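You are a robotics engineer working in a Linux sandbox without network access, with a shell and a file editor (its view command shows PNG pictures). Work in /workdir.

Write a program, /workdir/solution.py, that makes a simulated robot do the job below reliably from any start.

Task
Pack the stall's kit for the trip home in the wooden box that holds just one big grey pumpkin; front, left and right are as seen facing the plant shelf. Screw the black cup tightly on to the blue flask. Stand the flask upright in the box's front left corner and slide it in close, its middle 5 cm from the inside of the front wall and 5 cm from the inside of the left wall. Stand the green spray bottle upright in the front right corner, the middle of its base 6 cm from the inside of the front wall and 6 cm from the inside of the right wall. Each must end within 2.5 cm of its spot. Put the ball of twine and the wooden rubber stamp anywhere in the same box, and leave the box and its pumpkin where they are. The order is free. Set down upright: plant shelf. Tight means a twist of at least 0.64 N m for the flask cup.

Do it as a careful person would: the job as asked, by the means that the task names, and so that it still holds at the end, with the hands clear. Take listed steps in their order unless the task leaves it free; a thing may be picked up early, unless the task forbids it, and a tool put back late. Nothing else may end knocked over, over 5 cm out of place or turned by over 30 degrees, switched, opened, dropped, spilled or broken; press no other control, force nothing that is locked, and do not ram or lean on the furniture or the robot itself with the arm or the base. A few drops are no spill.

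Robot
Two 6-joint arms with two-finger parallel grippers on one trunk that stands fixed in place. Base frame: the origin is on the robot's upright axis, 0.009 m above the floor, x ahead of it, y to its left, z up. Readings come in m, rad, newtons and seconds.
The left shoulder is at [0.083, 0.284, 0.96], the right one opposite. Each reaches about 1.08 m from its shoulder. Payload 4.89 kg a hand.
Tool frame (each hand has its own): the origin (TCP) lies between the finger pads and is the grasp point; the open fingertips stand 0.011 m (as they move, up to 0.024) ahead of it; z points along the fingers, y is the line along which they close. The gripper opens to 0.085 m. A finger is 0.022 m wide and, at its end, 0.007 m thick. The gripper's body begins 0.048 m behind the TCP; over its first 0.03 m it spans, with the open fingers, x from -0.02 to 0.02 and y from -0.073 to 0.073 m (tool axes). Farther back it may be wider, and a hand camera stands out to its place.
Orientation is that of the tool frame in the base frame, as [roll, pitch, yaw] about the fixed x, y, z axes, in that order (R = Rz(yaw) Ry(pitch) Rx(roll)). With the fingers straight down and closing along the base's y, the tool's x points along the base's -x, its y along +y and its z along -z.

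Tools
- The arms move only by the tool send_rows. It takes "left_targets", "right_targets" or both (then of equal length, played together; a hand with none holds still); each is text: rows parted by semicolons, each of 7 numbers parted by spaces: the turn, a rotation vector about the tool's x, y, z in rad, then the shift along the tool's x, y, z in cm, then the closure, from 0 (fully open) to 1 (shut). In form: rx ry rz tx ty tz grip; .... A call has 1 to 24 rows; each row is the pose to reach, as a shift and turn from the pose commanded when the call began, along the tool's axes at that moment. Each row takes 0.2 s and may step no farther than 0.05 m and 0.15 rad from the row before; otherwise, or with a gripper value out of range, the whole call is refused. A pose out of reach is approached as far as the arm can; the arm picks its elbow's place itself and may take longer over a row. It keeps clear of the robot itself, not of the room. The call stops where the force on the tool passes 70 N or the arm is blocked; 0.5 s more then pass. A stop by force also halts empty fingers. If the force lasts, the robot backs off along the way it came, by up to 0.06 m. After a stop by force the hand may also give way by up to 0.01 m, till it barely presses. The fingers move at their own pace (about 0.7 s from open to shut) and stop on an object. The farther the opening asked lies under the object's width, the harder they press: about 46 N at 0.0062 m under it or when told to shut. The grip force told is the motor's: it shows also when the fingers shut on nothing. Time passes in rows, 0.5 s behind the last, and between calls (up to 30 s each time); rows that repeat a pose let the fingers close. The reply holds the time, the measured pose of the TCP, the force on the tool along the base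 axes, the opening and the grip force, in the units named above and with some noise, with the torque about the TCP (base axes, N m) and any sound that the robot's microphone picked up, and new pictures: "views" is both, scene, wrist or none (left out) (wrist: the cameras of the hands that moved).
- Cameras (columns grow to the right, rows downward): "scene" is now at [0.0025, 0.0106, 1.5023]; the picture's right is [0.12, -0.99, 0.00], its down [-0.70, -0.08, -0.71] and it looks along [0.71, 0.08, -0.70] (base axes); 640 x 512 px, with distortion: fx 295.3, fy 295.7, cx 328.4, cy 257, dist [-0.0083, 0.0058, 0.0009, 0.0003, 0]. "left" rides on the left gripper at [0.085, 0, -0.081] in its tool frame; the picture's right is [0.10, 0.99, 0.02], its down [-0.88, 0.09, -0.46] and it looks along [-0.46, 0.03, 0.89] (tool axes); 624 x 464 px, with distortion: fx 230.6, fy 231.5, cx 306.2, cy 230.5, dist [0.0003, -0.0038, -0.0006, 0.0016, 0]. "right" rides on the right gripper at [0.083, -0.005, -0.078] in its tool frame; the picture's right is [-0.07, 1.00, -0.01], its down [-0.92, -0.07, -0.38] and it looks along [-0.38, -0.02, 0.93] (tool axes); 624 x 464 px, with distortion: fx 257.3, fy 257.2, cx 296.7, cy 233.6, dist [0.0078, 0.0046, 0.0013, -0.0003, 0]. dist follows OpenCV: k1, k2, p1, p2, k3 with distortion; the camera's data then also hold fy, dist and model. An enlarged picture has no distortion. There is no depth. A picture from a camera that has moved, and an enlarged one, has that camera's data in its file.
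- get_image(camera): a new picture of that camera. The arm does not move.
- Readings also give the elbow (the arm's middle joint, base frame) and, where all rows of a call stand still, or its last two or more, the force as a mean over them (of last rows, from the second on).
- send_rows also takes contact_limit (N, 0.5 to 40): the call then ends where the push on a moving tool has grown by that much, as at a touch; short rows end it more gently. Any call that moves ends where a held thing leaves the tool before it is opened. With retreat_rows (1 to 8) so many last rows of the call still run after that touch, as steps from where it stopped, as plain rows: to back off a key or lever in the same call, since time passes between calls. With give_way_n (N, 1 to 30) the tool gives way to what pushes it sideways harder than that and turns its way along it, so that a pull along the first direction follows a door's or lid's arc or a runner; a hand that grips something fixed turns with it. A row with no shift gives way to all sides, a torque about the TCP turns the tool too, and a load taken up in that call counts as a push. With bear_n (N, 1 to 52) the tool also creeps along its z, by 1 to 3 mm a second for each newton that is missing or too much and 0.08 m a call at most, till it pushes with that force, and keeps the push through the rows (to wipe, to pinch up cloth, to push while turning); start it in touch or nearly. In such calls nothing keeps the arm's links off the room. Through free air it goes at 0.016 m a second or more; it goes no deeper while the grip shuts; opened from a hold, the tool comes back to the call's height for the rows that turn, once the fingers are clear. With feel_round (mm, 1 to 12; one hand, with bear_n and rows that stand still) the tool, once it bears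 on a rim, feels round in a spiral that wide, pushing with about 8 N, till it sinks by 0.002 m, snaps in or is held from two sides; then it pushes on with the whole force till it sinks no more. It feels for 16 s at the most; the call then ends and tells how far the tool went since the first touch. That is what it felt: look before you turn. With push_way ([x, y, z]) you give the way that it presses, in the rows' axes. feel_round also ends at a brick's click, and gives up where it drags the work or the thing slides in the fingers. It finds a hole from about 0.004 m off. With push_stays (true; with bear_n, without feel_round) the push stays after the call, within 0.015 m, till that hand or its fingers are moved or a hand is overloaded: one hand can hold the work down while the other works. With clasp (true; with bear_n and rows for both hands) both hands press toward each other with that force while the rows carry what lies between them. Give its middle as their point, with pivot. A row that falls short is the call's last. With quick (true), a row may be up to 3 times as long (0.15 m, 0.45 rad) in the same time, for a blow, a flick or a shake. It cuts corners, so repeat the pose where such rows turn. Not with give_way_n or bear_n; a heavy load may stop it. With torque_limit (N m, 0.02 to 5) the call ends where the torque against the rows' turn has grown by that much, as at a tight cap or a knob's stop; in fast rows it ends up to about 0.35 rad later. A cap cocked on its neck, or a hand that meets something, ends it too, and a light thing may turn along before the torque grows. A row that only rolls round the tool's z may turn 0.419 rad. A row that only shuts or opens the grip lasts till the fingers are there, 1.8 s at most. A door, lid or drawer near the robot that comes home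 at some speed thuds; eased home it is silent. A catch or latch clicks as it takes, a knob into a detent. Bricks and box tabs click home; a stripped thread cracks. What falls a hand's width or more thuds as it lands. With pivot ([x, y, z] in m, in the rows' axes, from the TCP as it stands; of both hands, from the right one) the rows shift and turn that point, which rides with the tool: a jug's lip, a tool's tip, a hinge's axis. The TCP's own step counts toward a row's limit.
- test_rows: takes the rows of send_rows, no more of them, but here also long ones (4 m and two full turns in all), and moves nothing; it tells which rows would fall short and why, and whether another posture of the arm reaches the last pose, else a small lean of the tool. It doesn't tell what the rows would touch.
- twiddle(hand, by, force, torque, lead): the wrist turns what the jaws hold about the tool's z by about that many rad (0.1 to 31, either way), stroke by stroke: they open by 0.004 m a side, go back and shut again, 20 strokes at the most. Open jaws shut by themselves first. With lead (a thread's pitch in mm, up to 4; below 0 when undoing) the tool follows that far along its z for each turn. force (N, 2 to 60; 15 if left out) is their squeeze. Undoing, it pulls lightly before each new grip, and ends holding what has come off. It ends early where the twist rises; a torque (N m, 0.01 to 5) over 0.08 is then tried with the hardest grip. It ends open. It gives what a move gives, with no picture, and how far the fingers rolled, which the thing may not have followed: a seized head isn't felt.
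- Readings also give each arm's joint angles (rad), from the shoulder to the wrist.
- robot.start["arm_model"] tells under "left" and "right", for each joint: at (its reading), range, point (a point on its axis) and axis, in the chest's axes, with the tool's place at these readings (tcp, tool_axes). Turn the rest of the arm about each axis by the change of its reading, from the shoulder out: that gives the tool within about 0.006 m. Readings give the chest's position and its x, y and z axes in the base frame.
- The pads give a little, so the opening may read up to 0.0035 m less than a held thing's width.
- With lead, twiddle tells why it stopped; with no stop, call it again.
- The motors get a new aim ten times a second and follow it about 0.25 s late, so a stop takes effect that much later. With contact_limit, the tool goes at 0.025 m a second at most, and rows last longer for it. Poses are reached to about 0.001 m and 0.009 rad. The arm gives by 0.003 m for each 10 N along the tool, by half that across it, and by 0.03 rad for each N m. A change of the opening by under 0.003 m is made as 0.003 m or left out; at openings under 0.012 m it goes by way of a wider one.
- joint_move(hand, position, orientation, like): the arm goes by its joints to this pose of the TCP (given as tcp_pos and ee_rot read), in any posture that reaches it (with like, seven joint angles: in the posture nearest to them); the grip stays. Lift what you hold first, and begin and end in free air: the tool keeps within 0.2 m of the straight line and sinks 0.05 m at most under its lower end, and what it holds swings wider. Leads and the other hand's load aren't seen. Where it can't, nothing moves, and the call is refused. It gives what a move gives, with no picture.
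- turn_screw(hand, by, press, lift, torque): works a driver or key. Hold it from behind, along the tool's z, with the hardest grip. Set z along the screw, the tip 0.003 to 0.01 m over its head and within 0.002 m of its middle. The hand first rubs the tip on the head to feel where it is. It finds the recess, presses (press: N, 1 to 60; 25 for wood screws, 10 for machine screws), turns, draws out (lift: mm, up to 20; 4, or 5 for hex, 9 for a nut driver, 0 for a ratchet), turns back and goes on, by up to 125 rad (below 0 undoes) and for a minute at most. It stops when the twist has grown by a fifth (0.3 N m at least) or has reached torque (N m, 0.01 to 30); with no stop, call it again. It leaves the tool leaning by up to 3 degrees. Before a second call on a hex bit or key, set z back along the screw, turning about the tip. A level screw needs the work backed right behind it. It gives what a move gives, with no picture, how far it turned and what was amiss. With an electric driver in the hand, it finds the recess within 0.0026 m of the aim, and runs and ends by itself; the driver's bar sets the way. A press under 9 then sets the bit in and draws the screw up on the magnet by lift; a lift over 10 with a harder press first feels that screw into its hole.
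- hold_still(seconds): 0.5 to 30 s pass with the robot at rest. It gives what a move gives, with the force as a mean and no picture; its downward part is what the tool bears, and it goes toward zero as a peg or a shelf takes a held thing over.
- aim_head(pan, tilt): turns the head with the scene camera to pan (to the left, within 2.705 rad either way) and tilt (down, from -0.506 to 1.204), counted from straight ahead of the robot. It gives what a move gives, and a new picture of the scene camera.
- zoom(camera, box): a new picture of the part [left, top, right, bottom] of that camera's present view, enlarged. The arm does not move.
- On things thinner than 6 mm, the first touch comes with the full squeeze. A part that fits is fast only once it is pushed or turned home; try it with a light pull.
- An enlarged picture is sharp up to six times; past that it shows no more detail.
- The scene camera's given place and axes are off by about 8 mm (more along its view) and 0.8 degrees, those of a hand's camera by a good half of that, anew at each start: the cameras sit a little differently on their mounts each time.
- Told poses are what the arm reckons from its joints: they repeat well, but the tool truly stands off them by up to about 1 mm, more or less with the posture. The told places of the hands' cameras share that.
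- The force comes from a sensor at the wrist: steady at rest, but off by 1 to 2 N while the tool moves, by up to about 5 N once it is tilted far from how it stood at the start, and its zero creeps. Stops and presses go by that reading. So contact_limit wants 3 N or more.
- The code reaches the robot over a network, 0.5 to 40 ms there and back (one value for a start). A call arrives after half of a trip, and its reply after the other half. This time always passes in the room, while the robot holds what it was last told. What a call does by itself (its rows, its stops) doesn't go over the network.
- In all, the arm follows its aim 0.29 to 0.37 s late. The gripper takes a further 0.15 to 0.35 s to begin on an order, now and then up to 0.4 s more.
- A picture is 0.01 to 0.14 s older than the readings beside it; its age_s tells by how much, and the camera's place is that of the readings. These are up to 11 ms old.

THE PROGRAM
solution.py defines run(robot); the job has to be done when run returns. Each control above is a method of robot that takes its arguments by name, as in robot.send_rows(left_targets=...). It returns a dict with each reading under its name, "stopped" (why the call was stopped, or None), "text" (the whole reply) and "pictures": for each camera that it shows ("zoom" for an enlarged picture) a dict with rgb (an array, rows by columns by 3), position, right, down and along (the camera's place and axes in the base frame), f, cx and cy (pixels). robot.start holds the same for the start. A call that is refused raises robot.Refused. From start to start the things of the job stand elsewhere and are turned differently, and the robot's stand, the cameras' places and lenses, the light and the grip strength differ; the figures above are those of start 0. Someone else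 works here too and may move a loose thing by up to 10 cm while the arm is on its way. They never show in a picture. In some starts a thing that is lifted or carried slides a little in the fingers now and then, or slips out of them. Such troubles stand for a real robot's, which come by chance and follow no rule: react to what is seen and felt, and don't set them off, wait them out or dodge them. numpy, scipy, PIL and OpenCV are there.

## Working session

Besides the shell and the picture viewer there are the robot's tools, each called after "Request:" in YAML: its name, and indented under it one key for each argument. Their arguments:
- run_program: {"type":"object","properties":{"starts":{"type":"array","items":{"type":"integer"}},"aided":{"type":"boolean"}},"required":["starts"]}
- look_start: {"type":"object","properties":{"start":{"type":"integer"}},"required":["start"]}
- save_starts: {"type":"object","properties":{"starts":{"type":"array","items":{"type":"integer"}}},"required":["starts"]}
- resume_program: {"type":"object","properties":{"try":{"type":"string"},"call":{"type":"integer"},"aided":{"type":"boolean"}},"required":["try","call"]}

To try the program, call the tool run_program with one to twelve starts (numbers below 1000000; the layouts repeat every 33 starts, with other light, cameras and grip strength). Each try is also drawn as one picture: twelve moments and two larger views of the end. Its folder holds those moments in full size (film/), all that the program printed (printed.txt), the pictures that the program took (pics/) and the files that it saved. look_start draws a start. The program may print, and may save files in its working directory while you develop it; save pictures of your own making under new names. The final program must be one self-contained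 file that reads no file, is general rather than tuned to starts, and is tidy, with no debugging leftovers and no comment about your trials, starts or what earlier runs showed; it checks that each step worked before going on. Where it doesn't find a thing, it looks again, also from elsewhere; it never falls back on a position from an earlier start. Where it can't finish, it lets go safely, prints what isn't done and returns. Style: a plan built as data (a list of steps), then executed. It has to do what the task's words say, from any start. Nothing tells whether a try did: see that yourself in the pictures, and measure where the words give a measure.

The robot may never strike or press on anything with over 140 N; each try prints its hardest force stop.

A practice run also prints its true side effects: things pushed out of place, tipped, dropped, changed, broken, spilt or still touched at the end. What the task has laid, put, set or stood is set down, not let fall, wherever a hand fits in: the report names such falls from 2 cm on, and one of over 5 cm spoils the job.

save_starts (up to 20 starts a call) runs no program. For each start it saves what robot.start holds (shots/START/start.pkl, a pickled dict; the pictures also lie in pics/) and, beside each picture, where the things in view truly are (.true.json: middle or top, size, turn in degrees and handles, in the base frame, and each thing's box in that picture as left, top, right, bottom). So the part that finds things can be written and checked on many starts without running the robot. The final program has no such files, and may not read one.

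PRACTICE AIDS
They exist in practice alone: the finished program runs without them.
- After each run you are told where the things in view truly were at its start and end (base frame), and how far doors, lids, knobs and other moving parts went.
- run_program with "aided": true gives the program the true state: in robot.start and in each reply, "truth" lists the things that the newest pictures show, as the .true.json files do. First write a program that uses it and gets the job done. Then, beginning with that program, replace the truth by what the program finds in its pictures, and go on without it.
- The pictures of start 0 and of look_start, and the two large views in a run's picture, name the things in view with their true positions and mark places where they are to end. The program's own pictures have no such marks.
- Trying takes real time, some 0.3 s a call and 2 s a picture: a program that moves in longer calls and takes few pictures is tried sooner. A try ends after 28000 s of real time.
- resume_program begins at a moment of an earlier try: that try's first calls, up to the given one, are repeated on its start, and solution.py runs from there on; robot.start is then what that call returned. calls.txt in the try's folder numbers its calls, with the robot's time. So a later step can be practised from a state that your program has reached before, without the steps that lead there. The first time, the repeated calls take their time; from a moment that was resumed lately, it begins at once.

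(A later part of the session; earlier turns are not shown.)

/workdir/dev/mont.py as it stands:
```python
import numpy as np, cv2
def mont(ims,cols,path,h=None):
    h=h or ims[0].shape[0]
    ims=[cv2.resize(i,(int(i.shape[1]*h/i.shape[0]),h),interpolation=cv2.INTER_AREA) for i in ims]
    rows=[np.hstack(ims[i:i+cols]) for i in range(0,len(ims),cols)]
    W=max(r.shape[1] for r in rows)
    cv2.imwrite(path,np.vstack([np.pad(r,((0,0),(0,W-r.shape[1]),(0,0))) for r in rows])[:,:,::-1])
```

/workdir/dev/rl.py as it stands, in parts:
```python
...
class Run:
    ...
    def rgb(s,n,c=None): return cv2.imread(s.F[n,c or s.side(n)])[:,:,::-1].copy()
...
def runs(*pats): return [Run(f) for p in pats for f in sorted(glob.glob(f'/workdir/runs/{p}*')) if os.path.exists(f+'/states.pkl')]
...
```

```bash
cd /workdir/dev; cat src/20_view.py src/30_stereo.py src/50_find.py
```

```text
# ---------------------------------------------------------------- cameras

def gripper_blocks(opening):
    """Corners, in the tool frame, of blocks that cover what a hand camera sees of its gripper."""
    half = opening / 2
    blocks = [((-0.03, 0.03), (-0.03, 0.03), (-0.07, -0.044))]
    for side in (-1, 1):
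        blocks.append(((-0.013, 0.013), (side * (half - 0.003), side * (half + 0.012)), (-0.03, 0.019)))
        blocks.append(((-0.022, 0.022), (side * 0.02, side * 0.078), (-0.07, -0.018)))
    return [np.array(list(itertools.product(*block))) for block in blocks]


class View:
    """A picture, freed of distortion, with the camera's place and axes (right, down, along)."""

    def __init__(self, picture, mount, tcp, tool_axes, opening):
        self.K = np.array([[picture["f"], 0.0, picture["cx"]],
                           [0.0, picture.get("fy", picture["f"]), picture["cy"]],
                           [0.0, 0.0, 1.0]])
        self.rgb = np.ascontiguousarray(picture["rgb"], dtype=np.uint8)
        if picture.get("dist") is not None:
            maps = cv2.initUndistortRectifyMap(self.K, np.array(picture["dist"], float), None,
                                               self.K, self.rgb.shape[1::-1], cv2.CV_32FC1)
            self.rgb = cv2.remap(self.rgb, *maps, cv2.INTER_CUBIC, borderMode=cv2.BORDER_REPLICATE)
        axes = np.column_stack([picture["right"], picture["down"], picture["along"]])
        self.told = np.array(picture["position"], float), Rotation.from_matrix(axes).as_matrix()
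        self.facing = tool_axes[:, 2]
        self.blocks = [tcp + corners @ tool_axes.T for corners in gripper_blocks(opening)]
        self.remount(mount)

    def remount(self, mount):
        """Corrects the told pose by the mount's error: a shift and a turn in the camera's axes."""
        position, axes = self.told
        self.position = position + axes @ mount[:3]
        self.axes = axes @ Rotation.from_rotvec(mount[3:]).as_matrix()
        self.clear = np.full(self.rgb.shape[:2], 255, np.uint8)
        for corners in self.blocks:
            self.hide(corners)

    def hide(self, points):
        """Takes what lies behind the hull of these points as unseen."""
        pixels = np.clip(self.project(points)[0], -5000, 5000)
        cv2.fillConvexPoly(self.clear, cv2.convexHull(pixels.astype(np.int32)), 0)

    def project(self, points):
        local = (points - self.position) @ self.axes
        depth = np.maximum(local[..., 2], 1e-3)
        return local[..., :2] / depth[..., None] * self.K[[0, 1], [0, 1]] + self.K[:2, 2], depth

    def rays(self, pixels):
        flat = (pixels - self.K[:2, 2]) / self.K[[0, 1], [0, 1]]
        return unit(np.concatenate([flat, np.ones_like(flat[..., :1])], -1) @ self.axes.T)

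    def sample(self, image, points):
        """The image's values where the points appear, and whether the camera can see them."""
        pixels, depth = self.project(points)
        height, width = self.clear.shape
        u, v = np.rint(pixels[..., 0]).astype(int), np.rint(pixels[..., 1]).astype(int)
        seen = (depth > 0.01) & (u > 0) & (u < width - 1) & (v > 0) & (v < height - 1)
        u, v = np.clip(u, 0, width - 1), np.clip(v, 0, height - 1)
        return image[v, u], seen & (self.clear[v, u] > 0)

    def warp(self, image, axes, K, size, how=cv2.INTER_LINEAR):
        """The image as a camera at the same place with other axes and another lens would see it."""
        return cv2.warpPerspective(image, K @ axes.T @ self.axes @ np.linalg.inv(self.K), size,
                                   flags=how)


def camera_axes(right, toward):
    right = unit(right)
    along = unit(toward - right * (right @ toward))
    return np.column_stack([right, np.cross(along, right), along])


def landmarks(view):
    """Rays to distinctive spots and their descriptors, taken as if seen from straight above."""
    axes = camera_axes(np.array([0.0, 1.0, 0.0]), -UP)
    K = np.array([[320.0, 0, 400], [0, 320.0, 400], [0, 0, 1]])
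    grey = view.warp(cv2.cvtColor(view.rgb, cv2.COLOR_RGB2GRAY), axes, K, (800, 800))
    mask = cv2.erode(view.warp(view.clear, axes, K, (800, 800), cv2.INTER_NEAREST), np.ones((15, 15)))
    spots, descriptors = cv2.SIFT_create(1500, contrastThreshold=0.015).detectAndCompute(grey, mask)
    pixels = np.array([(*spot.pt, 1.0) for spot in spots]).reshape(-1, 3)
    return unit(pixels @ np.linalg.inv(K).T @ axes.T), descriptors


def solve_mount(views):
    """The error of a hand camera's told mount that makes the rays to common landmarks meet."""
    marks = [landmarks(view) for view in views]
    first = np.cumsum([0] + [len(rays) for rays, _ in marks])
    links = []
    for a, b in itertools.combinations(range(len(views)), 2):
        if min(len(marks[a][0]), len(marks[b][0])) < 10:
            continue
        pairs = cv2.BFMatcher().knnMatch(marks[a][1], marks[b][1], k=2)
        i, j = np.array([(m.queryIdx, m.trainIdx) for m, n in pairs
                         if m.distance < 0.75 * n.distance], int).reshape(-1, 2).T
        normal = np.cross(marks[a][0][i], marks[b][0][j])
        meet = np.abs(unit(normal) @ (views[b].position - views[a].position)) < 0.035
        links += list(zip(first[a] + i[meet], first[b] + j[meet]))
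    if len(links) < 60:
        return None
    graph = coo_matrix((np.ones(len(links)), np.array(links).T), shape=(first[-1],) * 2)
    track = connected_components(graph, directed=False)[1]
    owner = np.repeat(np.arange(len(views)), np.diff(first))
    local = np.concatenate([rays @ view.axes for (rays, _), view in zip(marks, views)])
    positions = np.array([view.told[0] for view in views])
    axes = np.array([view.told[1] for view in views])

    def misses(mount, use):
        index = np.unique(track[use], return_inverse=True)[1]
        origin = (positions + axes @ mount[:3])[owner[use]]
        rays = np.einsum("nij,nj->ni", axes[owner[use]], Rotation.from_rotvec(mount[3:]).apply(local[use]))
        across = np.eye(3) - rays[:, :, None] * rays[:, None, :]
        lhs, rhs = np.zeros((index.max() + 1, 3, 3)), np.zeros((index.max() + 1, 3, 1))
        np.add.at(lhs, index, across)
        np.add.at(rhs, index, across @ origin[..., None])
        points = np.linalg.solve(lhs + 1e-9 * np.eye(3), rhs)[index, :, 0]
        return unit(points - origin) - rays

    mount = np.zeros(6)
    use = np.bincount(track)[track] > 1
    for limit in (0.06, 0.015, 0.006):
        bad = np.linalg.norm(misses(mount, use), axis=1) > limit
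        use &= ~np.isin(track, track[use][bad])
        if use.sum() < 100:
            return None
        mount = least_squares(lambda m: misses(m, use).ravel(), mount, loss="soft_l1",
                              f_scale=limit / 6, x_scale=0.01).x
    return mount


def pair_points(first, second):
    """Surface points and their colours, by stereo between two pictures taken side by side."""
    base = second.position - first.position
    axes = camera_axes(base, first.facing)
    span, focal, size, shifts = np.linalg.norm(base), 330.0, 720, 128
    middle = first.rays(np.array(first.clear.shape[::-1]) * [0.5, 0.42]) @ axes
    centre = size / 2 - focal * middle[:2] / middle[2] + [shifts, 0]
    K = np.array([[focal, 0, centre[0]], [0, focal, centre[1]], [0, 0, 1]])
    shape = (size + shifts, size)
    images = [view.warp(view.rgb, axes, K, shape, cv2.INTER_CUBIC) for view in (first, second)]
    masks = [cv2.erode(view.warp(view.clear, axes, K, shape, cv2.INTER_NEAREST), np.ones((7, 7)))
             for view in (first, second)]
    matcher = cv2.StereoSGBM_create(0, shifts, 5, P1=300, P2=1800, disp12MaxDiff=1, preFilterCap=31,
                                    uniquenessRatio=8, speckleWindowSize=40, speckleRange=1,
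                                    mode=cv2.STEREO_SGBM_MODE_HH4)
    disparity = matcher.compute(*images) / 16.0
    v, u = np.nonzero((disparity > focal * span / 2.0) & (masks[0] > 0))
    keep = masks[1][v, np.maximum(u - disparity[v, u].astype(int), 0)] > 0
    v, u = v[keep], u[keep]
    local = np.column_stack([u - centre[0], v - centre[1], np.full(len(u), focal)])
    return first.position + (local * (span / disparity[v, u])[:, None]) @ axes.T, images[0][v, u]


@dataclass
class Look:
    """Pictures and the coloured surface points that they show."""
    views: list
    points: np.ndarray
    colours: np.ndarray

    @classmethod
    def from_triangle(cls, views):
        """Keeps the points on whose depth two stereo pairs of three pictures agree."""
        first = views[0]
        points, colours = pair_points(first, views[1])
        pixels, depths = first.project(pair_points(first, views[2])[0])
        other = np.zeros(first.clear.shape)
        u, v = np.clip(np.rint(pixels).astype(int), 0, np.array(other.shape[::-1]) - 1).T
        other[v, u] = depths
        second_depth, seen = first.sample(other, points)
        depth = first.project(points)[1]
        keep = seen & (np.abs(second_depth - depth) < 0.02 * depth)
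        stretch = (1 + second_depth[keep] / depth[keep]) / 2
        points = first.position + (points[keep] - first.position) * stretch[:, None]
        return cls(views, points.astype(np.float32), colours[keep])

    @classmethod
    def joined(cls, looks):
        return cls([view for look in looks for view in look.views],
                   np.concatenate([look.points for look in looks]),
                   np.concatenate([look.colours for look in looks]))


def likeness(colour, rgb, white):
    """How well each pixel matches a named colour, from 0 to 1; white is the camera's colour cast."""
    balanced = (rgb.reshape(1, -1, 3) / (255.0 * white)).astype(np.float32)
    hue, sat, val = cv2.cvtColor(balanced, cv2.COLOR_RGB2HSV)[0].T
    if colour == "blue":
        match = ramp(np.abs(hue - 228), 55, 32) * ramp(sat, 0.1, 0.36) * ramp(val, 0.05, 0.12)
    elif colour == "green":
        match = ramp(np.abs(hue - 122), 55, 35) * ramp(sat, 0.15, 0.35) * ramp(val, 0.05, 0.12)
    elif colour == "black":
        match = ramp(val, 0.55, 0.25) * ramp(sat * val, 0.17, 0.07)
    elif colour == "white":
        match = ramp(val, 0.3, 0.55) * ramp(sat, 0.24, 0.1)
    else:
        match = ramp(np.abs(hue - 38), 45, 30) * ramp(sat, 0.06, 0.14) * ramp(sat, 0.72, 0.6)
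    return match.reshape(rgb.shape[:-1])


# ---------------------------------------------------------------- finding the things

def outline(thing, view):
    """For each coloured part: its colour, points on its open outline and their normals in the picture."""
    parts, hulls = thing.kind.parts, []
    for part in parts:
        points = thing.place(part.points())
        pixels = np.clip(view.project(points)[0], -3000, 3000).astype(np.float32)
        order = cv2.convexHull(pixels, returnPoints=False).ravel()
        hulls.append((points[order], pixels[order]))
    for index, (part, (points, pixels)) in enumerate(zip(parts, hulls)):
        if part.colour is None:
            continue
        covers = [hulls[k][1] for k, other in enumerate(parts)
                  if k > index or (k < index and other.colour == part.colour)]
        loop = np.vstack([points, points[:1]])
        run = np.append(0, np.cumsum(np.linalg.norm(np.diff(loop, axis=0), axis=1)))
        marks = np.arange(0, run[-1], 0.004)
        samples = np.column_stack([np.interp(marks, run, loop[:, k]) for k in range(3)])
        along = (np.roll(pixels, -1, 0) - pixels)[np.searchsorted(run, marks, "right") - 1]
        free = np.array([all(cv2.pointPolygonTest(cover, tuple(pixel), True) < -1 for cover in covers)
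                         for pixel in view.project(samples)[0]], bool)
        free &= view.sample(view.clear, samples)[1]
        if free.sum() > 5:
            yield part.colour, samples[free], unit(along[free, ::-1] * [1, -1])


def nearest_edges(view, match, points, normals, reach):
    """Where the colour ends, looking along each normal, and how sharply it does so."""
    pixels, depth = view.project(points)
    span = int(np.clip(reach * view.K[0, 0] / np.median(depth), 3, 40))
    steps = np.arange(-span - 2, span + 2.1, 0.5)
    grid = (pixels[:, None] + steps[:, None] * normals[:, None]).astype(np.float32)
    inside, colour = (cv2.remap(image, grid, None, cv2.INTER_LINEAR, borderMode=cv2.BORDER_REPLICATE)
                      for image in (match, view.rgb))
    drop = np.clip(inside[:, :-8] - inside[:, 8:], 0, 0.6)
    change = np.linalg.norm(colour[:, 2:-6].astype(float) - colour[:, 6:-2], axis=2)
    best = (drop * change).argmax(1)
    return pixels + steps[4:-4][best, None] * normals, drop[np.arange(len(best)), best]


def fit_outline(thing, views, white, free="xy", reach=0.016):
    """Moves the thing till its outline lies on the colours' edges. Also gives the share that fits.

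    free names what may change: x, y, z, the turn about the upright (t) and the slope of its length (s).
    """
    slots = ["xyzts".index(letter) for letter in free]
    colours = {part.colour for part in thing.kind.parts} - {None}
    matches = [{colour: likeness(colour, view.rgb, white) for colour in colours} for view in views]

    def moved(values):
        change = np.zeros(5)
        change[slots] = values
        turn = Rotation.from_rotvec(20 * about_z(thing.yaw) @ [0.0, change[4], change[3]])
        return replace(thing, foot=thing.foot + change[:3], axes=turn.as_matrix() @ thing.axes)

    def misses(values):
        trial = moved(values)
        parts = [0.05 * values]
        for view, local, normals, edges in found:
            pixels, depth = view.project(trial.place(local))
            parts.append(np.sum((pixels - edges) * normals, 1) * depth / view.K[0, 0])
        return np.concatenate(parts)

    for search in (reach, reach, reach / 2, 0.004, 0.003):
        found, total = [], 0
        for view, match in zip(views, matches):
            for colour, points, normals in outline(thing, view):
                edges, drop = nearest_edges(view, match[colour], points, normals, search)
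                local = (points - thing.foot) @ thing.axes / thing.scale
                found.append((view, local[drop > 0.2], normals[drop > 0.2], edges[drop > 0.2]))
                total += len(points)
        if sum(len(entry[1]) for entry in found) < 12 * len(views):
            return thing, 0.0
        result = least_squares(misses, np.zeros(len(slots)), loss="cauchy", f_scale=search / 4, x_scale=0.01)
        thing = moved(result.x)
    return thing, np.sum(np.abs(result.fun[len(slots):]) < 0.0022) / total


def heaps(points, spread, apart=0.02):
    """Places over which the points heap up, the densest first."""
    covered = np.zeros(MAP_SHAPE, np.float32)
    covered[cells(points)] = 1
    density = cv2.GaussianBlur(covered, (0, 0), spread / CELL)
    peaks = (density == ndimage.maximum_filter(density, 2 * round(apart / CELL) + 1)) & (density > 0.12)
    return CELL_PLACES[peaks][np.argsort(-density[peaks])]


def long_way(offsets):
    """The direction, as an angle, in which the offsets spread the most."""
    x, y = np.linalg.eigh(offsets[:, :2].T @ offsets[:, :2])[1][:, 1]
    return np.arctan2(y, x)


class Finder:
    """Finds things in one look. Its points have their height over the ground in place of z."""

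    def __init__(self, room, look, white):
        self.room, self.views, self.white = room, look.views, white
        points = look.points - UP * room.ground(look.points)[:, None]
        keep = np.nonzero((points[:, 2] > -0.02) & (points[:, 2] < 0.3))[0]
        voxels = np.rint(points[keep] / 0.002).astype(np.int64) @ [1, 1 << 12, 1 << 24]
        keep = keep[np.unique(voxels, return_index=True)[1]]
        self.points, self.colours = points[keep], look.colours[keep]

    def coloured(self, colour, low, high):
        layer = (self.points[:, 2] > low) & (self.points[:, 2] < high)
        if not layer.any():
            return self.points[layer]
        return self.points[layer][likeness(colour, self.colours[layer], self.white) > 0.5]

    def standing(self, kind, xy, yaw=0.0, scale=1.0):
        return Thing(kind, np.append(xy[:2], self.room.ground(xy)), about_z(yaw), scale)

    def fit(self, guess, free="xy"):
        views = self.views if len(self.views) <= 3 else self.views[::3]
        views = sorted(views, key=lambda view: distances(view.position, guess.foot))[:4]
        return fit_outline(guess, views, self.white, free)

    def guesses(self, kind, colour, low, high):
        """The thing where it was, and stood wherever its colour reaches from low toward high."""
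        last = self.room.things.get(kind.name)
        if last is not None and np.isfinite(self.room.ground(last.foot)):
            yield self.standing(kind, last.foot, last.yaw)
        points = self.coloured(colour, low, high)
        for xy in heaps(points, 0.022)[:6]:
            near = points[distances(points, xy) < 0.055]
            if len(near) >= 60 and np.percentile(near[:, 2], 97) > (low + high) / 2:
                middle = np.percentile(near, [3, 97], axis=0).mean(0)
                if np.isfinite(self.room.ground(middle)):
                    yield self.standing(kind, middle, long_way(near - near.mean(0)))

    def lying(self, kind, colour, points):
        """The thing on its side, in the ways that fit these points of that colour; the best way first."""
        model = Thing(kind, np.zeros(3), np.eye(3))
        skin = cKDTree(model.surface(0.003, colour))
        points = points[::len(points) // 150 + 1]
        middle, fits = skin.data.mean(0), []
        for roll in (np.pi / 2, -np.pi / 2)[:1 + kind.flat_sided]:
            side = replace(model, axes=Rotation.from_euler("zy", [roll, np.pi / 2]).as_matrix()).resting_at(0.0)

            def posed(values, side=side):
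                axes = about_z(20 * values[2]) @ side.axes
                return replace(side, foot=np.append(values[:2] - (axes @ middle)[:2], side.foot[2]), axes=axes)

            def misses(values, posed=posed):
                thing = posed(values)
                return skin.query((points - thing.foot) @ thing.axes)[0]

            for heading in long_way(points - points.mean(0)) + np.arange(4) * np.pi / 2:
                fit = least_squares(misses, [*points.mean(0)[:2], heading / 20], loss="cauchy", f_scale=0.005,
                                    x_scale=0.01, max_nfev=20)
                fits.append((fit.cost, posed(fit.x)))
        things = [thing for _, thing in sorted(fits, key=lambda fit: fit[0])]
        return [thing.resting_at(self.room.ground(thing.middle)) for thing in things
                if np.isfinite(self.room.ground(thing.middle))]

    def fallen(self, kind, colour):
        """The thing on its side wherever its colour lies low, with the share of its outline that fits."""
        points = self.coloured(colour, 0.012, 0.3)
        for xy in heaps(points, 0.022, kind.height / 2)[:4]:
            near = points[distances(points, xy) < 0.75 * kind.height]
            if len(near) >= 60 and 0.022 < np.percentile(near[:, 2], 90) < 0.15:
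                for guess in self.lying(kind, colour, near)[:4]:
                    thing, share = self.fit(self.fit(guess, "xyt")[0], "xyzts")
                    if abs(thing.bottom - guess.bottom) < 0.015:
                        yield thing.resting_at(guess.bottom), share

    def top_colours(self, xy):
        """The balanced colours of what stands at this place; black where nothing does."""
        top = self.colours[(distances(self.points, xy) < 0.028) & (self.points[:, 2] > 0.03)]
        return top / (255 * self.white) if len(top) else np.zeros((1, 3))

    def cups(self):
        """Black things of the cup's outline; dark green ones don't count."""
        for cup, share in (*map(self.fit, self.guesses(CUP, "black", 0.025, 0.08)), *self.fallen(CUP, "black")):
            red, green, _ = np.median(self.top_colours(cup.middle), axis=0) + 0.02
            trace("candidate", cup, share / 0.4, "g/r", green / red)
            yield cup, share / (0.4 if cup.upright else 0.46) * ramp(green / red, 1.24, 1.08)

    def flasks(self):
        for guess in self.guesses(FLASK, "blue", 0.1, 0.24):
            for kind in (FLASK, SHUT_FLASK):
                flask, share = self.fit(replace(guess, kind=kind))
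                yield flask, share / 0.35
        for kind in (FLASK, SHUT_FLASK):
            for flask, share in self.fallen(kind, "blue"):
                yield flask, share / 0.45

    def bottles(self):
        for guess in self.guesses(SPRAY, "green", 0.04, 0.17):
            head = self.points[(distances(self.points, guess.foot) < 0.07)
                               & (np.abs(self.points[:, 2] - 0.215) < 0.018)]
            yaw = long_way(head - head.mean(0)) if len(head) > 150 else guess.yaw
            for nozzle in (yaw, yaw + np.pi):
                bottle, share = self.fit(replace(guess, axes=about_z(nozzle)), "xyt")
                yield bottle, share / 0.42
        for bottle, share in self.fallen(SPRAY, "green"):
            yield bottle, share / 0.45

    def blur(self, xy):
        """How far the points may be off at this place."""
        return max(0.004, 0.02 * min(np.linalg.norm(view.position - [*xy, self.room.table]) for view in self.views))

    def cover(self, points, radius):
        """The share of a disc of that radius over which there are points."""
        return min(1.0, len(set(zip(*cells(points)))) * CELL ** 2 / (np.pi * radius ** 2))

    def drabness(self, xy):
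        """1 where what stands at this place is of one dull colour, 0 where it is bright or striped."""
        low, high = np.percentile(np.ptp(self.top_colours(xy), axis=1), [15, 88])
        return ramp(2 * high - low, 0.55, 0.33)

    def balls(self):
        """Drab domes of the twine's size that rest on the ground."""
        tan, raised = self.coloured("tan", 0.025, 0.09), self.points[self.points[:, 2] > 0.025]
        seeds = [(xy, tan) for xy in heaps(tan[tan[:, 2] > 0.045], 0.014)[:12]]
        if TWINE.name in self.room.things:
            seeds.append((self.room.things[TWINE.name].foot[:2], raised[raised[:, 2] < 0.09]))
        for xy, points in seeds:
            near = points[distances(points, xy) < 0.045]
            if len(near) < 100:
                continue

            def misses(ball, points=near):
                return np.linalg.norm((points - ball[:3]) / [1, 1, 0.96], axis=1) - ball[3]

            ball = least_squares(lambda b: np.append(misses(b), [3 * (b[2] - 0.96 * b[3])] * 8),
                                 [*xy, 0.034, 0.036], loss="soft_l1", f_scale=0.0015, x_scale=0.01).x
            fitting = near[np.abs(misses(ball)) < self.blur(xy)]
            around = np.sum((distances(raised, ball) < ball[3] + 0.01) & (raised[:, 2] < 0.11))
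            if 0.029 < ball[3] < 0.0425 and abs(ball[2] - 0.96 * ball[3]) < 0.009:
                roundness = self.cover(fitting, ball[3]) * len(fitting) / max(around, len(near))
                yield self.standing(TWINE, ball, scale=ball[3] / 0.036), roundness * self.drabness(ball) / 0.42

    def stamps(self):
        """Small tan knobs as high as the stamp's, with nothing but a low block close round them."""
        tan = self.coloured("tan", 0.045, 0.095)
        for xy in heaps(tan, 0.008)[:25]:
            near = tan[distances(tan, xy) < 0.022]
            if len(near) < 40 or not 0.066 < np.percentile(near[:, 2], 92) < 0.09:
                continue
            knob = least_squares(lambda k: np.linalg.norm(near - k, axis=1) - 0.0155, [*xy, 0.062],
                                 loss="soft_l1", f_scale=0.002, x_scale=0.01,
                                 bounds=([*(xy - 0.012), 0.057], [*(xy + 0.012), 0.067])).x
            away, height = distances(self.points, knob), self.points[:, 2]
            stray = np.sum((away > 0.018 + self.blur(xy) / 2) & (away < 0.042) & (height > 0.032) & (height < 0.1))
            block = self.points[(away < 0.036) & (np.abs(height - 0.017) < 0.007)]
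            yield (self.standing(STAMP, knob, long_way(block - knob)),
                   self.cover(near, 0.0155) * self.cover(block, 0.01) * (len(near) / (len(near) + stray)) ** 2 / 0.6)
        yield from self.fallen_stamps()

    def fallen_stamps(self):
        """Low tan heaps that have the shape of the stamp on its side and stand free."""
        raised, last = self.points[self.points[:, 2] > 0.012], self.room.things.get(STAMP.name)
        bare = np.zeros(MAP_SHAPE, bool)
        bare[cells(self.points[self.points[:, 2] < 0.008])] = True
        for xy in heaps(self.coloured("tan", 0.018, 0.04), 0.016)[:12]:
            near = raised[(distances(raised, xy) < 0.055) & (raised[:, 2] < 0.1)]
            if len(near) < 100 or not 0.02 < np.median(near[:, 2]) < 0.038 or self.blur(xy) > 0.0098:
                continue
            for stamp in self.lying(STAMP, "tan", near)[:1]:
                wide, tight = (self.room.footprint(stamp, margin) for margin in (0.022, 0.008))
                around = raised[wide[cells(raised)]]
                fitting = cKDTree(stamp.resting_at(0.0).surface(0.003)).query(around)[0] < 0.7 * self.blur(xy)
                known = last is not None and distances(stamp.middle, last.middle) < 0.015
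                free = 1.0 if known else ramp(bare[wide & ~tight].mean(), 0.35, 0.7)
                yield stamp, self.cover(around[fitting], 0.027) * (fitting.sum() / (len(around) + 1)) ** 2 * free / 0.5

    def find(self, name):
        """The thing of that name, or None. A score of 1 passes; nearness to its last place adds to it."""
        search = {CUP.name: self.cups, FLASK.name: self.flasks, SPRAY.name: self.bottles,
                  TWINE.name: self.balls, STAMP.name: self.stamps}[name]
        last = self.room.things.get(name)
        best, best_score = None, 1.0
        for thing, score in search():
            trace("candidate", thing, score)
            if last is not None:
                score *= np.interp(distances(thing.middle, last.middle), (0.015, 0.05, 0.3), (1.4, 1.1, 0.9))
                score *= 0.7 if self.room.wares[cells(thing.middle)] else 1.0
                score *= self.room.box.holds(thing) or not self.room.box.holds(last)
            if score > best_score and np.isfinite(thing.foot[2]):
                best, best_score = thing, score
        return best


def slide_between(before, thing, after, expected):
    """How far a held thing hangs lower than expected, by its look when it was gripped and now."""
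    points = thing.surface(0.004)
    near = np.linalg.norm(points - thing.grip_point, axis=1) < 0.07
    colours, seen = before.sample(before.rgb, points[near])
    slides = np.arange(-0.004, 0.05, 0.002)
    now = after.sample(after.rgb, expected.surface(0.004)[near][seen] - slides[:, None, None] * UP)[0]
    change = np.log((now + 12.0) / (colours[seen] + 12.0))
    return slides[np.abs(change - np.median(change, axis=1, keepdims=True)).mean((1, 2)).argmin()]
```

```bash
cd /workdir/dev; cat > t1.py <<'E'
from rl import *
np.set_printoptions(precision=1,suppress=True,linewidth=200)
for nm,a,b in (('019_start31',135,150),('019_start31',186,198),('019_start25',135,142),('019_start25',168,178),('019_start27',166,180)):
    r=Run(nm); print(nm)
    for n in range(a,b):
        k,kw,d=r.L[n]; t=r.TT[n]['twine ball']
        print(n,'z%.0f'%(1e3*d['right_tcp_pos'][2]),'w%.1f'%(1e3*d['right_gripper_width']),'g',d['right_grip_force'],'F',np.array(d['right_force']),'rel',1e3*(np.array(t['centre'])-d['right_tcp_pos']),t['tilt'],kw.get('contact_limit',''),(d['stopped'] or '')[:18])
E
python t1.py
```

```text
019_start31
135 z873 w85.3 g 0.1 F [-0.2 -1.4 -1.2] rel [ 23.   39.3 -71.6] 0  
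136 z884 w85.3 g 0.0 F [-0.6 -1.4 -1.7] rel [  6.4  23.4 -83.2] 0  
137 z874 w85.3 g 0.1 F [-0.4 -1.  -0.9] rel [  9.3  40.9 -72.6] 0  
138 z800 w85.3 g 0.0 F [-0.2 -2.1 -0.8] rel [-0.4  0.8  0.9] 0 6 
139 z803 w52.8 g 11.4 F [-1.  -2.6  2.6] rel [ 0.4  2.7 -0.8] 0  
140 z847 w52.8 g 9.9 F [-0.6 -2.  -2.6] rel [ 1.1  1.9 -1.4] 0  
141 z1022 w52.8 g 9.6 F [-0.4 -1.6 -1.8] rel [ 0.3  1.8 -1.4] 0  
142 z935 w52.8 g 9.9 F [-0.2 -1.5 -1.8] rel [ 0.2  2.  -1.1] 1  
143 z836 w52.8 g 9.4 F [-0.2 -1.6 -1.2] rel [ 0.8  2.3 -1.2] 0 6 
144 z804 w52.8 g 9.9 F [ 0.  -1.4 -1.1] rel [ 0.3  1.8 -1.7] 0 4 
145 z772 w52.8 g 10.3 F [-0.1 -1.2  1.1] rel [ 0.2  1.7 -1.2] 0 4 Traceback (most recent call last):
  File "/workdir/dev/t1.py", line 7, in <module>
    print(n,'z%.0f'%(1e3*d['right_tcp_pos'][2]),'w%.1f'%(1e3*d['right_gripper_width']),'g',d['right_grip_force'],'F',np.array(d['right_force']),'rel',1e3*(np.array(t['centre'])-d['right_tcp_pos']),t['tilt'],kw.get('contact_limit',''),(d['stopped'] or '')[:18])
                         ~^^^^^^^^^^^^^^^^^
KeyError: 'right_tcp_pos'
```

```bash
cd /workdir/dev; sed -i "s/        print(n,'z/        if 'right_tcp_pos' not in d: print(n,k,str(kw)[-150:],list(d),d['text'][:600]); continue\n        print(n,'z/" t1.py; python t1.py | tail -n +12
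```

```text
145 z772 w52.8 g 10.3 F [-0.1 -1.2  1.1] rel [ 0.2  1.7 -1.2] 0 4 
146 get_image {'camera': 'scene'} ['stopped', 'text', 'taken', 'truth', 'pictures'] taken
147 z934 w52.8 g 9.9 F [-1.  -0.9 -1.8] rel [ 0.2  2.1 -1.7] 0  
148 z873 w52.4 g 9.4 F [-0.7 -1.4 -1.8] rel [ 0.3  1.3 -2.1] 1  
149 z817 w52.4 g 9.6 F [-0.9 -1.7 -2.5] rel [ 0.8  2.  -1.8] 1 4 
019_start31
186 z873 w85.3 g 0.0 F [-1.  -1.6 -0.9] rel [ 22.8  37.7 -72.4] 0  
187 z884 w85.3 g 0.1 F [-0.9 -1.2 -1.2] rel [  5.7  22.9 -83.2] 0  
188 z874 w85.3 g 0.2 F [-0.5 -1.2 -0.9] rel [ 10.6  40.5 -73.1] 0  
189 z800 w85.3 g 0.0 F [-0.3 -1.2 -1.4] rel [-0.6 -0.1  0.5] 0 6 
190 z802 w52.0 g 9.1 F [-0.2 -0.8  2.3] rel [ 0.3  0.1 -0.1] 1  
191 z803 w48.8 g 17.4 F [-0.8 -1.6  3.5] rel [ 0.4  1.1 -0.6] 1  
192 z847 w48.8 g 16.4 F [ 0.3 -1.4 -2.7] rel [ 0.1  1.  -0.9] 1  
193 z935 w48.8 g 16.8 F [-0.9 -0.6 -1.5] rel [ 0.2  0.5 -1.1] 1  
194 z797 w48.8 g 16.2 F [-0.7 -1.6 -2. ] rel [ 0.7  0.4 -0.7] 1 6 
195 z772 w48.8 g 16.3 F [-1.3 -0.8 -0.7] rel [ 0.5  0.7 -0.5] 1 4 stopped in row 16 
196 get_image {'camera': 'scene'} ['stopped', 'text', 'taken', 'truth', 'pictures'] taken
197 z772 w84.8 g 0.0 F [-0.7 -1.2 -1.4] rel [ 0.5  0.6 -1.6] 0  
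019_start25
135 z876 w85.3 g 0.1 F [-1.1 -0.3 -0.5] rel [ 17.5  17.7 -84.1] 0  
136 z865 w85.3 g 0.0 F [-0.7  0.  -0.2] rel [ 30.2  30.7 -72.6] 0  
137 z791 w85.3 g 0.1 F [-1.3 -0.4 -0.4] rel [0.6 0.  1.3] 0 6 
138 z794 w58.0 g 25.5 F [-0.7 -0.8  4.6] rel [ 0.7  1.  -1.8] 0  
139 z838 w57.5 g 24.8 F [-1.3 -0.4 -2.5] rel [ 1.   0.8 -1.5] 1  
140 z794 w57.5 g 24.7 F [-1.4 -1.3 -0.1] rel [ 1.1  1.4 -2.2] 1 4 
141 z794 w57.5 g 24.4 F [-0.8 -0.2  0.6] rel [ 1.1  1.5 -2.2] 1 4 stopped in row 3 (
019_start25
168 z876 w85.3 g 0.0 F [-0.8 -0.3 -0.8] rel [ 17.4  15.4 -83.7] 0  
169 z864 w85.3 g 0.0 F [-0.7  0.1 -0.1] rel [ 30.3  30.1 -72.3] 0  
170 z790 w85.3 g 0.0 F [-0.9 -0.5 -0.2] rel [1.9 0.3 1.5] 0 6 
171 z794 w57.5 g 24.4 F [-1.6 -1.   4.7] rel [ 1.8  2.2 -1.6] 0  
172 z838 w57.5 g 24.1 F [-1.  -0.6 -2.8] rel [ 1.7  1.9 -1.7] 1  
173 z1008 w57.5 g 24.2 F [-1.2 -0.8 -3.1] rel [ 1.   3.1 -1.7] 1  
174 z926 w57.5 g 24.5 F [-1.1 -0.8 -2.9] rel [ 1.1  2.8 -1.7] 1  
175 z788 w57.5 g 23.8 F [-0.7 -0.8 -2.6] rel [ 1.   3.3 -1.5] 1 6 
176 z763 w57.5 g 24.4 F [-0.9 -1.  -2.6] rel [ 1.   2.6 -1.8] 1 4 stopped in row 16 
177 get_image {'camera': 'scene'} ['stopped', 'text', 'taken', 'truth', 'pictures'] taken
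019_start27
166 z875 w84.8 g 0.0 F [-1.3  2.1 -1.9] rel [ 32.9  34.5 -72.1] 90  
167 z886 w84.8 g 0.1 F [-1.4  1.8 -1.4] rel [ 12.2  23.8 -82.6] 90  
168 z876 w84.8 g 0.1 F [-1.3  1.5 -1.7] rel [ 21.8  37.3 -72.7] 90  
169 z802 w84.8 g 0.0 F [-1.3  1.3 -1.4] rel [ 1.  -0.2  1.4] 90 6 
170 z805 w51.2 g 6.7 F [-2.4 -0.6  3.6] rel [ 2.1  2.3 -1.6] 90  
171 z805 w48.0 g 13.7 F [-1.7  0.4  4.9] rel [ 2.2  2.5 -2.1] 90  
172 z848 w48.0 g 12.9 F [-2.   1.4 -1.2] rel [ 1.7  2.3 -2.9] 90  
173 z1045 w48.0 g 13.6 F [-1.3  1.4 -1.2] rel [ 1.3  1.7 -2.6] 89  
174 z933 w48.0 g 12.9 F [-1.6  1.4 -2.1] rel [ 1.4  2.  -2.8] 90  
175 z795 w48.0 g 13.1 F [-1.4  2.4 -1.8] rel [ 1.5  2.3 -3.2] 90 6 
176 z774 w48.0 g 13.3 F [-1.3  1.8 -1.1] rel [ 0.9  2.3 -2.2] 90 4 stopped in row 14 
177 get_image {'camera': 'scene'} ['stopped', 'text', 'taken', 'truth', 'pictures'] taken
178 z774 w85.1 g 0.1 F [-1.1  1.8 -1.8] rel [ 0.9  1.3 -2.2] 92  
179 z847 w85.1 g 0.1 F [-1.3  2.4 -1.8] rel [ 12.6  42.1 -75.4] 92  
```

```bash
cd /workdir/dev; cat > t1.py <<'E'
from rl import *
np.set_printoptions(precision=2,suppress=True,linewidth=220)
for r in runs('018','019'):
    o=[]
    for n,k,s in r.ev:
        if k=='transfer': name=re.match(r'\w+ (.*) pick',s)[1]; o.append(name.split()[-1][0]+':')
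        if k=='slide': o.append('%.0f'%(1e3*float(s)))
    print(r.name,' '.join(o))
ims=[]
for nm,ns in (('019_start31',(139,140,142)),('019_start25',(138,139,172))):
    r=Run(nm); ims+=[cv2.resize(r.rgb(n),None,fx=.6,fy=.6)[:,:,::-1] for n in ns]
cv2.imwrite('/tmp/a.png',np.vstack([np.hstack(ims[:3]),np.hstack(ims[3:])]))
E
python t1.py
```

```text
018_start10 c: 0 2 f: 0 2 t: 2 4 s: 0 2 b: 0 -2 b: 0 0
018_start12 c: 0 0 c: 0 0 f: 0 0 t: 4 4 s: s: 0 0 s: 0 4 b: 0 -4 b: 0 0
018_start14 c: 0 2 f: 2 2 t: 4 4 t: 4 4 s: 0 0 b: 0 0 b: -2
018_start17 c: 0 0 f: 2 0 t: 0 8 s: 2 2 b: 0 0 b: 2 0
018_start19 c: 0 0 f: 2 4 t: t: t: t: 4 4 s: 0 0 b: 0 22
018_start20 c: 0 2 f: 0 0 t: 2 2 t: -4 12 s: 0 -2 b: 0 -2 b: 34 b: 2 2
018_start23 c: 0 0 f: 2 2 t: 2 12 s: 2 2 b: 0 0 b: -2 6
018_start24 c: 0 0 f: 0 0 t: t: 6 6 t: 2 2 s: -2 -2 b: 0 0 b: 0 0
018_start39 c: -2 0 c: 0 0 f: 2 2 t: 2 2 s: 0 0 b: 0 -2 b: 0 8
018_start46 c: 0 0 f: 0 0 t: 2 4 s: 0 0 b: 6 6 b: 0 6
018_start51 c: 0 2 c: 2 8 f: 0 0 t: 4 2 t: 2 6 s: 2 0 b: 0 -4 b: 0 -4
018_start55 c: 0 10 f: 0 f: 0 0 t: 2 6 s: 0 2 b: 2 2 b: 0 0
019_start25 c: 2 2 f: 2 2 t: 42 t: 46 t: 2 2 s: 0 0 b: 2 2 b: 0 -4
019_start26 c: 0 0 f: 2 2 t: 2 2 s: 0 0 b: 20 b: 0 b: 0 -2
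019_start27 c: 0 0 f: 0 0 t: 6 6 t: t: 2 2 s: 0 2 b: 0 0 b: 0 0
019_start29 c: 0 0 f: 2 0 t: 4 4 s: 0 0 b: 0 6
019_start31 c: 0 0 f: 0 0 t: 2 42 t: 2 44 t: 2 2 s: 0 0 b: 0 6
019_start32 c: 0 2 f: 2 2 t: 2 2 s: 2 2 b: 0 -2 b: 0 0
019_start36 c: 2 0 f: 2 2 t: 6 6 s: 0 8 b: 0 0
019_start47 c: 0 2 f: 0 0 t: 4 4 t: 4 4 s: 0 2 b: 0 0 b: -2 -2
019_start61 c: 2 0 f: 2 2 t: 2 2 s: 0 2 b: 0 2 b: 0 -2
019_start63 c: 2 2 f: 2 2 t: 4 6 s: 0 0 s: 0 -2 b: 0 -4 b: 0 0
```

View /tmp/a.png

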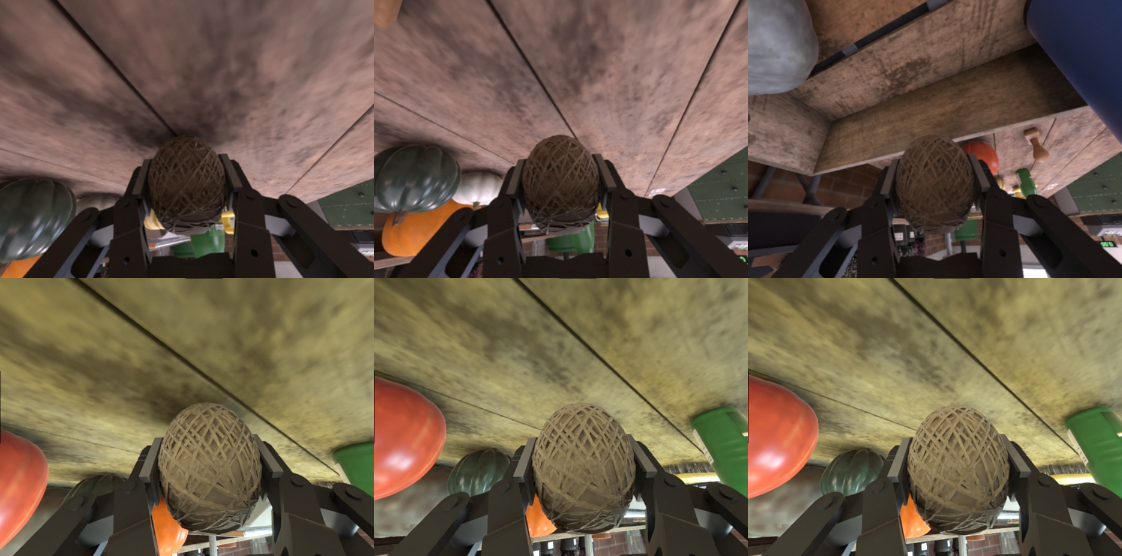

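```bash
cd /workdir/dev; cat wrap.py | cut -c1-220; cat build.sh; cat mkres.py; grep -h "left the tool" ../runs/0{08,09,11,18,19}_*/dbg.txt -B6 | grep -c mishap; python - <<'E'
from rl import *
for r in runs('008','009','011','018','019'):
    for n,k,s in r.ev:
        if k=='transfer': name=re.match(r'\w+ (.*) pick',s)[1]; side=s.split()[0]; pick,put=[np.array(x.split(),float) for x in re.findall(r'\[(.*?)\]',s)]
        if k=='mishap' and ('left the tool' in s or 'not in the' in s or 'slid' in s):
            p=np.array(r.L[n][2].get(side+'_tcp_pos',[0,0,0])); print(r.name,n,name,s[:30],'from pick',(100*(p-pick[:3])).round(),'to put',(100*(p-put[:3])).round())
E
```

```text
# ================================================================ DEV WRAPPER (not part of the final program)
import pickle as _pk, time as _tm, traceback as _tb
np.set_printoptions(precision=3, suppress=True, linewidth=200)
_NM = {'flask': 'vacuum flask', 'cup': 'flask cup', 'spray bottle': 'plant mister', 'ball of twine': 'twine ball', 'rubber stamp': 'rubber stamp'}
class _D: T = {}; states = {}; n = 0; log = []; f = None; robot = None; time = 0; aided = False; last = {}; packer = None
def _truth(d):
    for t in d.get('truth') or []:
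        _D.aided = True
        k = t['name'] + ('_top' if 'top' in t else '')
        if k in _NM.values() and k in _D.T and np.linalg.norm(np.subtract(t['centre'], _D.T[k]['centre'])) > .004:
            _w(f"   TRUE {k} {_D.T[k]['centre']} -> {t['centre']} tilt {t['tilt']} yaw {t['yaw']}")
        _D.T[k] = t
def _w(s):
    if _D.f: _D.f.write(s + '\n'); _D.f.flush()
def _fmt(a):
    if isinstance(a, Thing):
        s = f"<{a.kind.name}{'+cup' if a.kind is SHUT_FLASK else ''}{'' if a.upright else ' LYING'} {a.foot} s{a.scale:.2f}"
        t = _D.T.get(_NM[a.kind.name])
        if t:
            c = np.array(t['centre'][:2]); y = np.radians(t['yaw'])
            if a.kind is SPRAY and a.upright: c = c + .0075 * np.array([np.cos(y), np.sin(y)]); s += f" dyaw {(np.degrees(a.yaw - y) + 90) % 180 - 90:.0f}"
            s += f" err {np.round(1e3 * (a.middle[:2] - c), 1)}"
        return s + '>'
    if isinstance(a, Transfer): return f"{a.arm.side} {a.thing.kind.name} pick {a.pick} put {a.put} cost {a.cost:.1f}"
    if isinstance(a, Room):
        s = f"table {a.table:.4f} box {a.box.origin} {np.degrees(a.box.yaw):.1f} {a.box.width:.3f} {list(a.things)}"
        bt = _D.T.get('left wooden box_top')
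        if bt:
            y = np.radians(bt['yaw'] + 90); s += f" boxerr {np.round(1e3 * (a.box.origin - bt['top'] - about_z(y) @ [-.24, 0, 0]), 1)} {np.degrees(a.box.yaw - y):.1f}"
        return s
    if isinstance(a, (float, np.floating)): return f"{a:.3f}"
    if isinstance(a, str) and '\n' in a: return ' | '.join(l for l in a.split('\n') if not l.startswith(('chest', 'head', 'time', 'right_')) and 'joint' not in l and 'elbow' not in l)
    return str(a)
def trace(*a):
    if a[0] == 'candidate' and a[2] < .6: return
    _w(f"{'    ' if a[0] == 'candidate' else f'[{_D.n} {_D.time:.0f}s] '}" + ' '.join(_fmt(x) for x in a))
    if a[0] in ('step', 'mark', 'look', 'transfer') and _D.packer and _D.packer.room and getattr(_D.robot, 'replay', 0) is not True:
        p = _D.packer
        st = dict(table=p.room.table, heights=p.room.heights.astype(np.float16), on_table=p.room.on_table, wares=p.room.wares, box=vars(p.room.box),
                  things=[([k for k, v in globals().items() if v is t.kind][0], t.foot, t.axes, t.scale) for t in p.room.things.values()],
                  arms=[(x.mount, x.white, x.closure) for x in p.arms])
        _D.states[_D.n] = st
    if a[0] in ('twiddle', 'twist', 'down') and _D.aided:
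        _D.proxy.get_image(camera='scene')
        _w('   ' + ' '.join(f"{k}: {_D.T[k]['centre']} yaw {_D.T[k]['yaw']} tilt {_D.T[k]['tilt']};" for k in (('flask cup', 'vacuum flask') if a[0] != 'down' else [_NM[_D.packer.carrying.thing.kind.name]])))
class _Proxy:
    def __init__(s, r): s._r = r; s.start = r.start; s.Refused = r.Refused
    def __getattr__(s, k):
        def f(**kw):
            d = getattr(s._r, k)(**kw); _D.n += 1; _D.time = d.get('time', _D.time); _truth(d)
            _D.log.append((k, kw, _strip(d)))
            x = [l for l in d['text'].split('\n') if 'heard' in l or 'reach' in l or 'short' in l]
            if x or (d.get('stopped') and 'asked' not in d['stopped']): _w(f"   !! [{_D.n}] {d.get('stopped')} {x}")
            return d
        return f
def _strip(d): return {**d, 'pictures': {c: {k: v for k, v in p.items() if k != 'rgb'} for c, p in (d.get('pictures') or {}).items()}}
_init = Packer.__init__
def _init2(self, robot): _init(self, robot); _D.packer = self
Packer.__init__ = _init2
def _restore(p, st):
    r = p.room = Room(st['table'], Box(**st['box'])); r.heights = st['heights'].astype(np.float32); r.on_table = st['on_table']; r.box = Box(**st['box']); r.wares = st.get('wares', np.zeros(MAP_SHAPE, bool))
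    r.things = {globals()[k].name: Thing(globals()[k], *v) for k, *v in st['things']}
    for x, v in zip(p.arms, st['arms']): x.mount, x.white, x.closure = v
_run = run
def run(robot):
    _D.f = open('dbg.txt', 'w'); _D.robot = robot; _truth(robot.start); _D.log.append(('start', {}, _strip(robot.start))); t0 = _tm.process_time()
    _D.proxy = _Proxy(robot)
    try: globals().get('_experiment', _run)(_D.proxy)
    except Exception: _w(_tb.format_exc()); print('CRASH')
    finally:
        _w(f'END calls {_D.n} time {_D.time:.0f} cpu {_tm.process_time() - t0:.0f}')
        if getattr(robot, 'replay', 0) is not True: _pk.dump(_D.log, open('log.pkl', 'wb')); _pk.dump(_D.states, open('states.pkl', 'wb'))
#!/bin/bash
# build.sh dev [extra.py] | final
cd /workdir/dev
if [ "$1" = final ]; then cat src/*.py | grep -v '^ *trace(' > ../solution.py
else cat src/*.py wrap.py $2 > ../solution.py; fi
cat src/*.py wrap.py > sol_all.py
python -c "import ast;ast.parse(open('/workdir/solution.py').read())" && wc -l ../solution.py
# mkres.py RUN CALL [body.py] : writes /tmp/res.py, an experiment that restores the packer's state and goes on with the plan
import sys,pickle,zlib,base64
S=pickle.load(open(f'/workdir/runs/{sys.argv[1]}/states.pkl','rb')); n=max(k for k in S if k<=int(sys.argv[2])); print('state',n)
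b=base64.b64encode(zlib.compress(pickle.dumps(S[n]),9)).decode()
body=open(sys.argv[3]).read() if len(sys.argv)>3 else '''
def _pre(p): p.cup_tight = True; ScrewOn.advance = lambda s, p: True
'''
open('/tmp/res.py','w').write(f'''
def _experiment(robot):
    import zlib, base64
    def survey(p):
        _restore(p, _pk.loads(zlib.decompress(base64.b64decode("{b}"))))
        for a in p.arms: a.closure = min(1, max(0, 1 - a.opening / JAW))
        _pre(p)
    Packer.survey = survey
    _run(robot)
'''+body)
7
009_start44 138 ball of twine the ball of twine is not in th from pick [-0.  0.  5.] to put [-12.  50.   8.]
011_start3 169 rubber stamp stopped in row 9 (right hand): from pick [0. 0. 5.] to put [-21.  41.   8.]
011_start3 267 spray bottle stopped in row 3 (right hand): from pick [ 24. -80.  11.] to put [-0. -0. 14.]
011_start5 160 ball of twine stopped in row 2 (right hand): from pick [-0.  0.  2.] to put [-22.  41.   5.]
018_start14 231 spray bottle stopped in row 7 (right hand): from pick [ -1. -15.   7.] to put [-15.  46.  10.]
018_start19 137 ball of twine the ball of twine is not in th from pick [-0.  0.  0.] to put [-9. 38.  3.]
018_start19 152 ball of twine the ball of twine is not in th from pick [-0. -0.  5.] to put [-9. 38.  8.]
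018_start20 212 spray bottle stopped in row 7 (right hand): from pick [ 16. -59.   8.] to put [-0.  0. 11.]
018_start20 227 spray bottle the spray bottle slid in the f from pick [-0.  0.  5.] to put [-0.  0.  5.]
018_start55 116 flask stopped in row 7 (left hand):  from pick [ 2. -9. 13.] to put [-9. 40. 16.]
019_start25 139 ball of twine the ball of twine slid in the  from pick [0. 0. 5.] to put [-16.  45.   8.]
019_start25 156 ball of twine the ball of twine slid in the  from pick [0. 0. 5.] to put [-16.  45.   8.]
019_start26 188 spray bottle the spray bottle slid in the f from pick [0. 0. 5.] to put [13. 16.  5.]
019_start26 205 spray bottle stopped in row 12 (left hand): from pick [-13. -16.   5.] to put [-0.  0.  5.]
```

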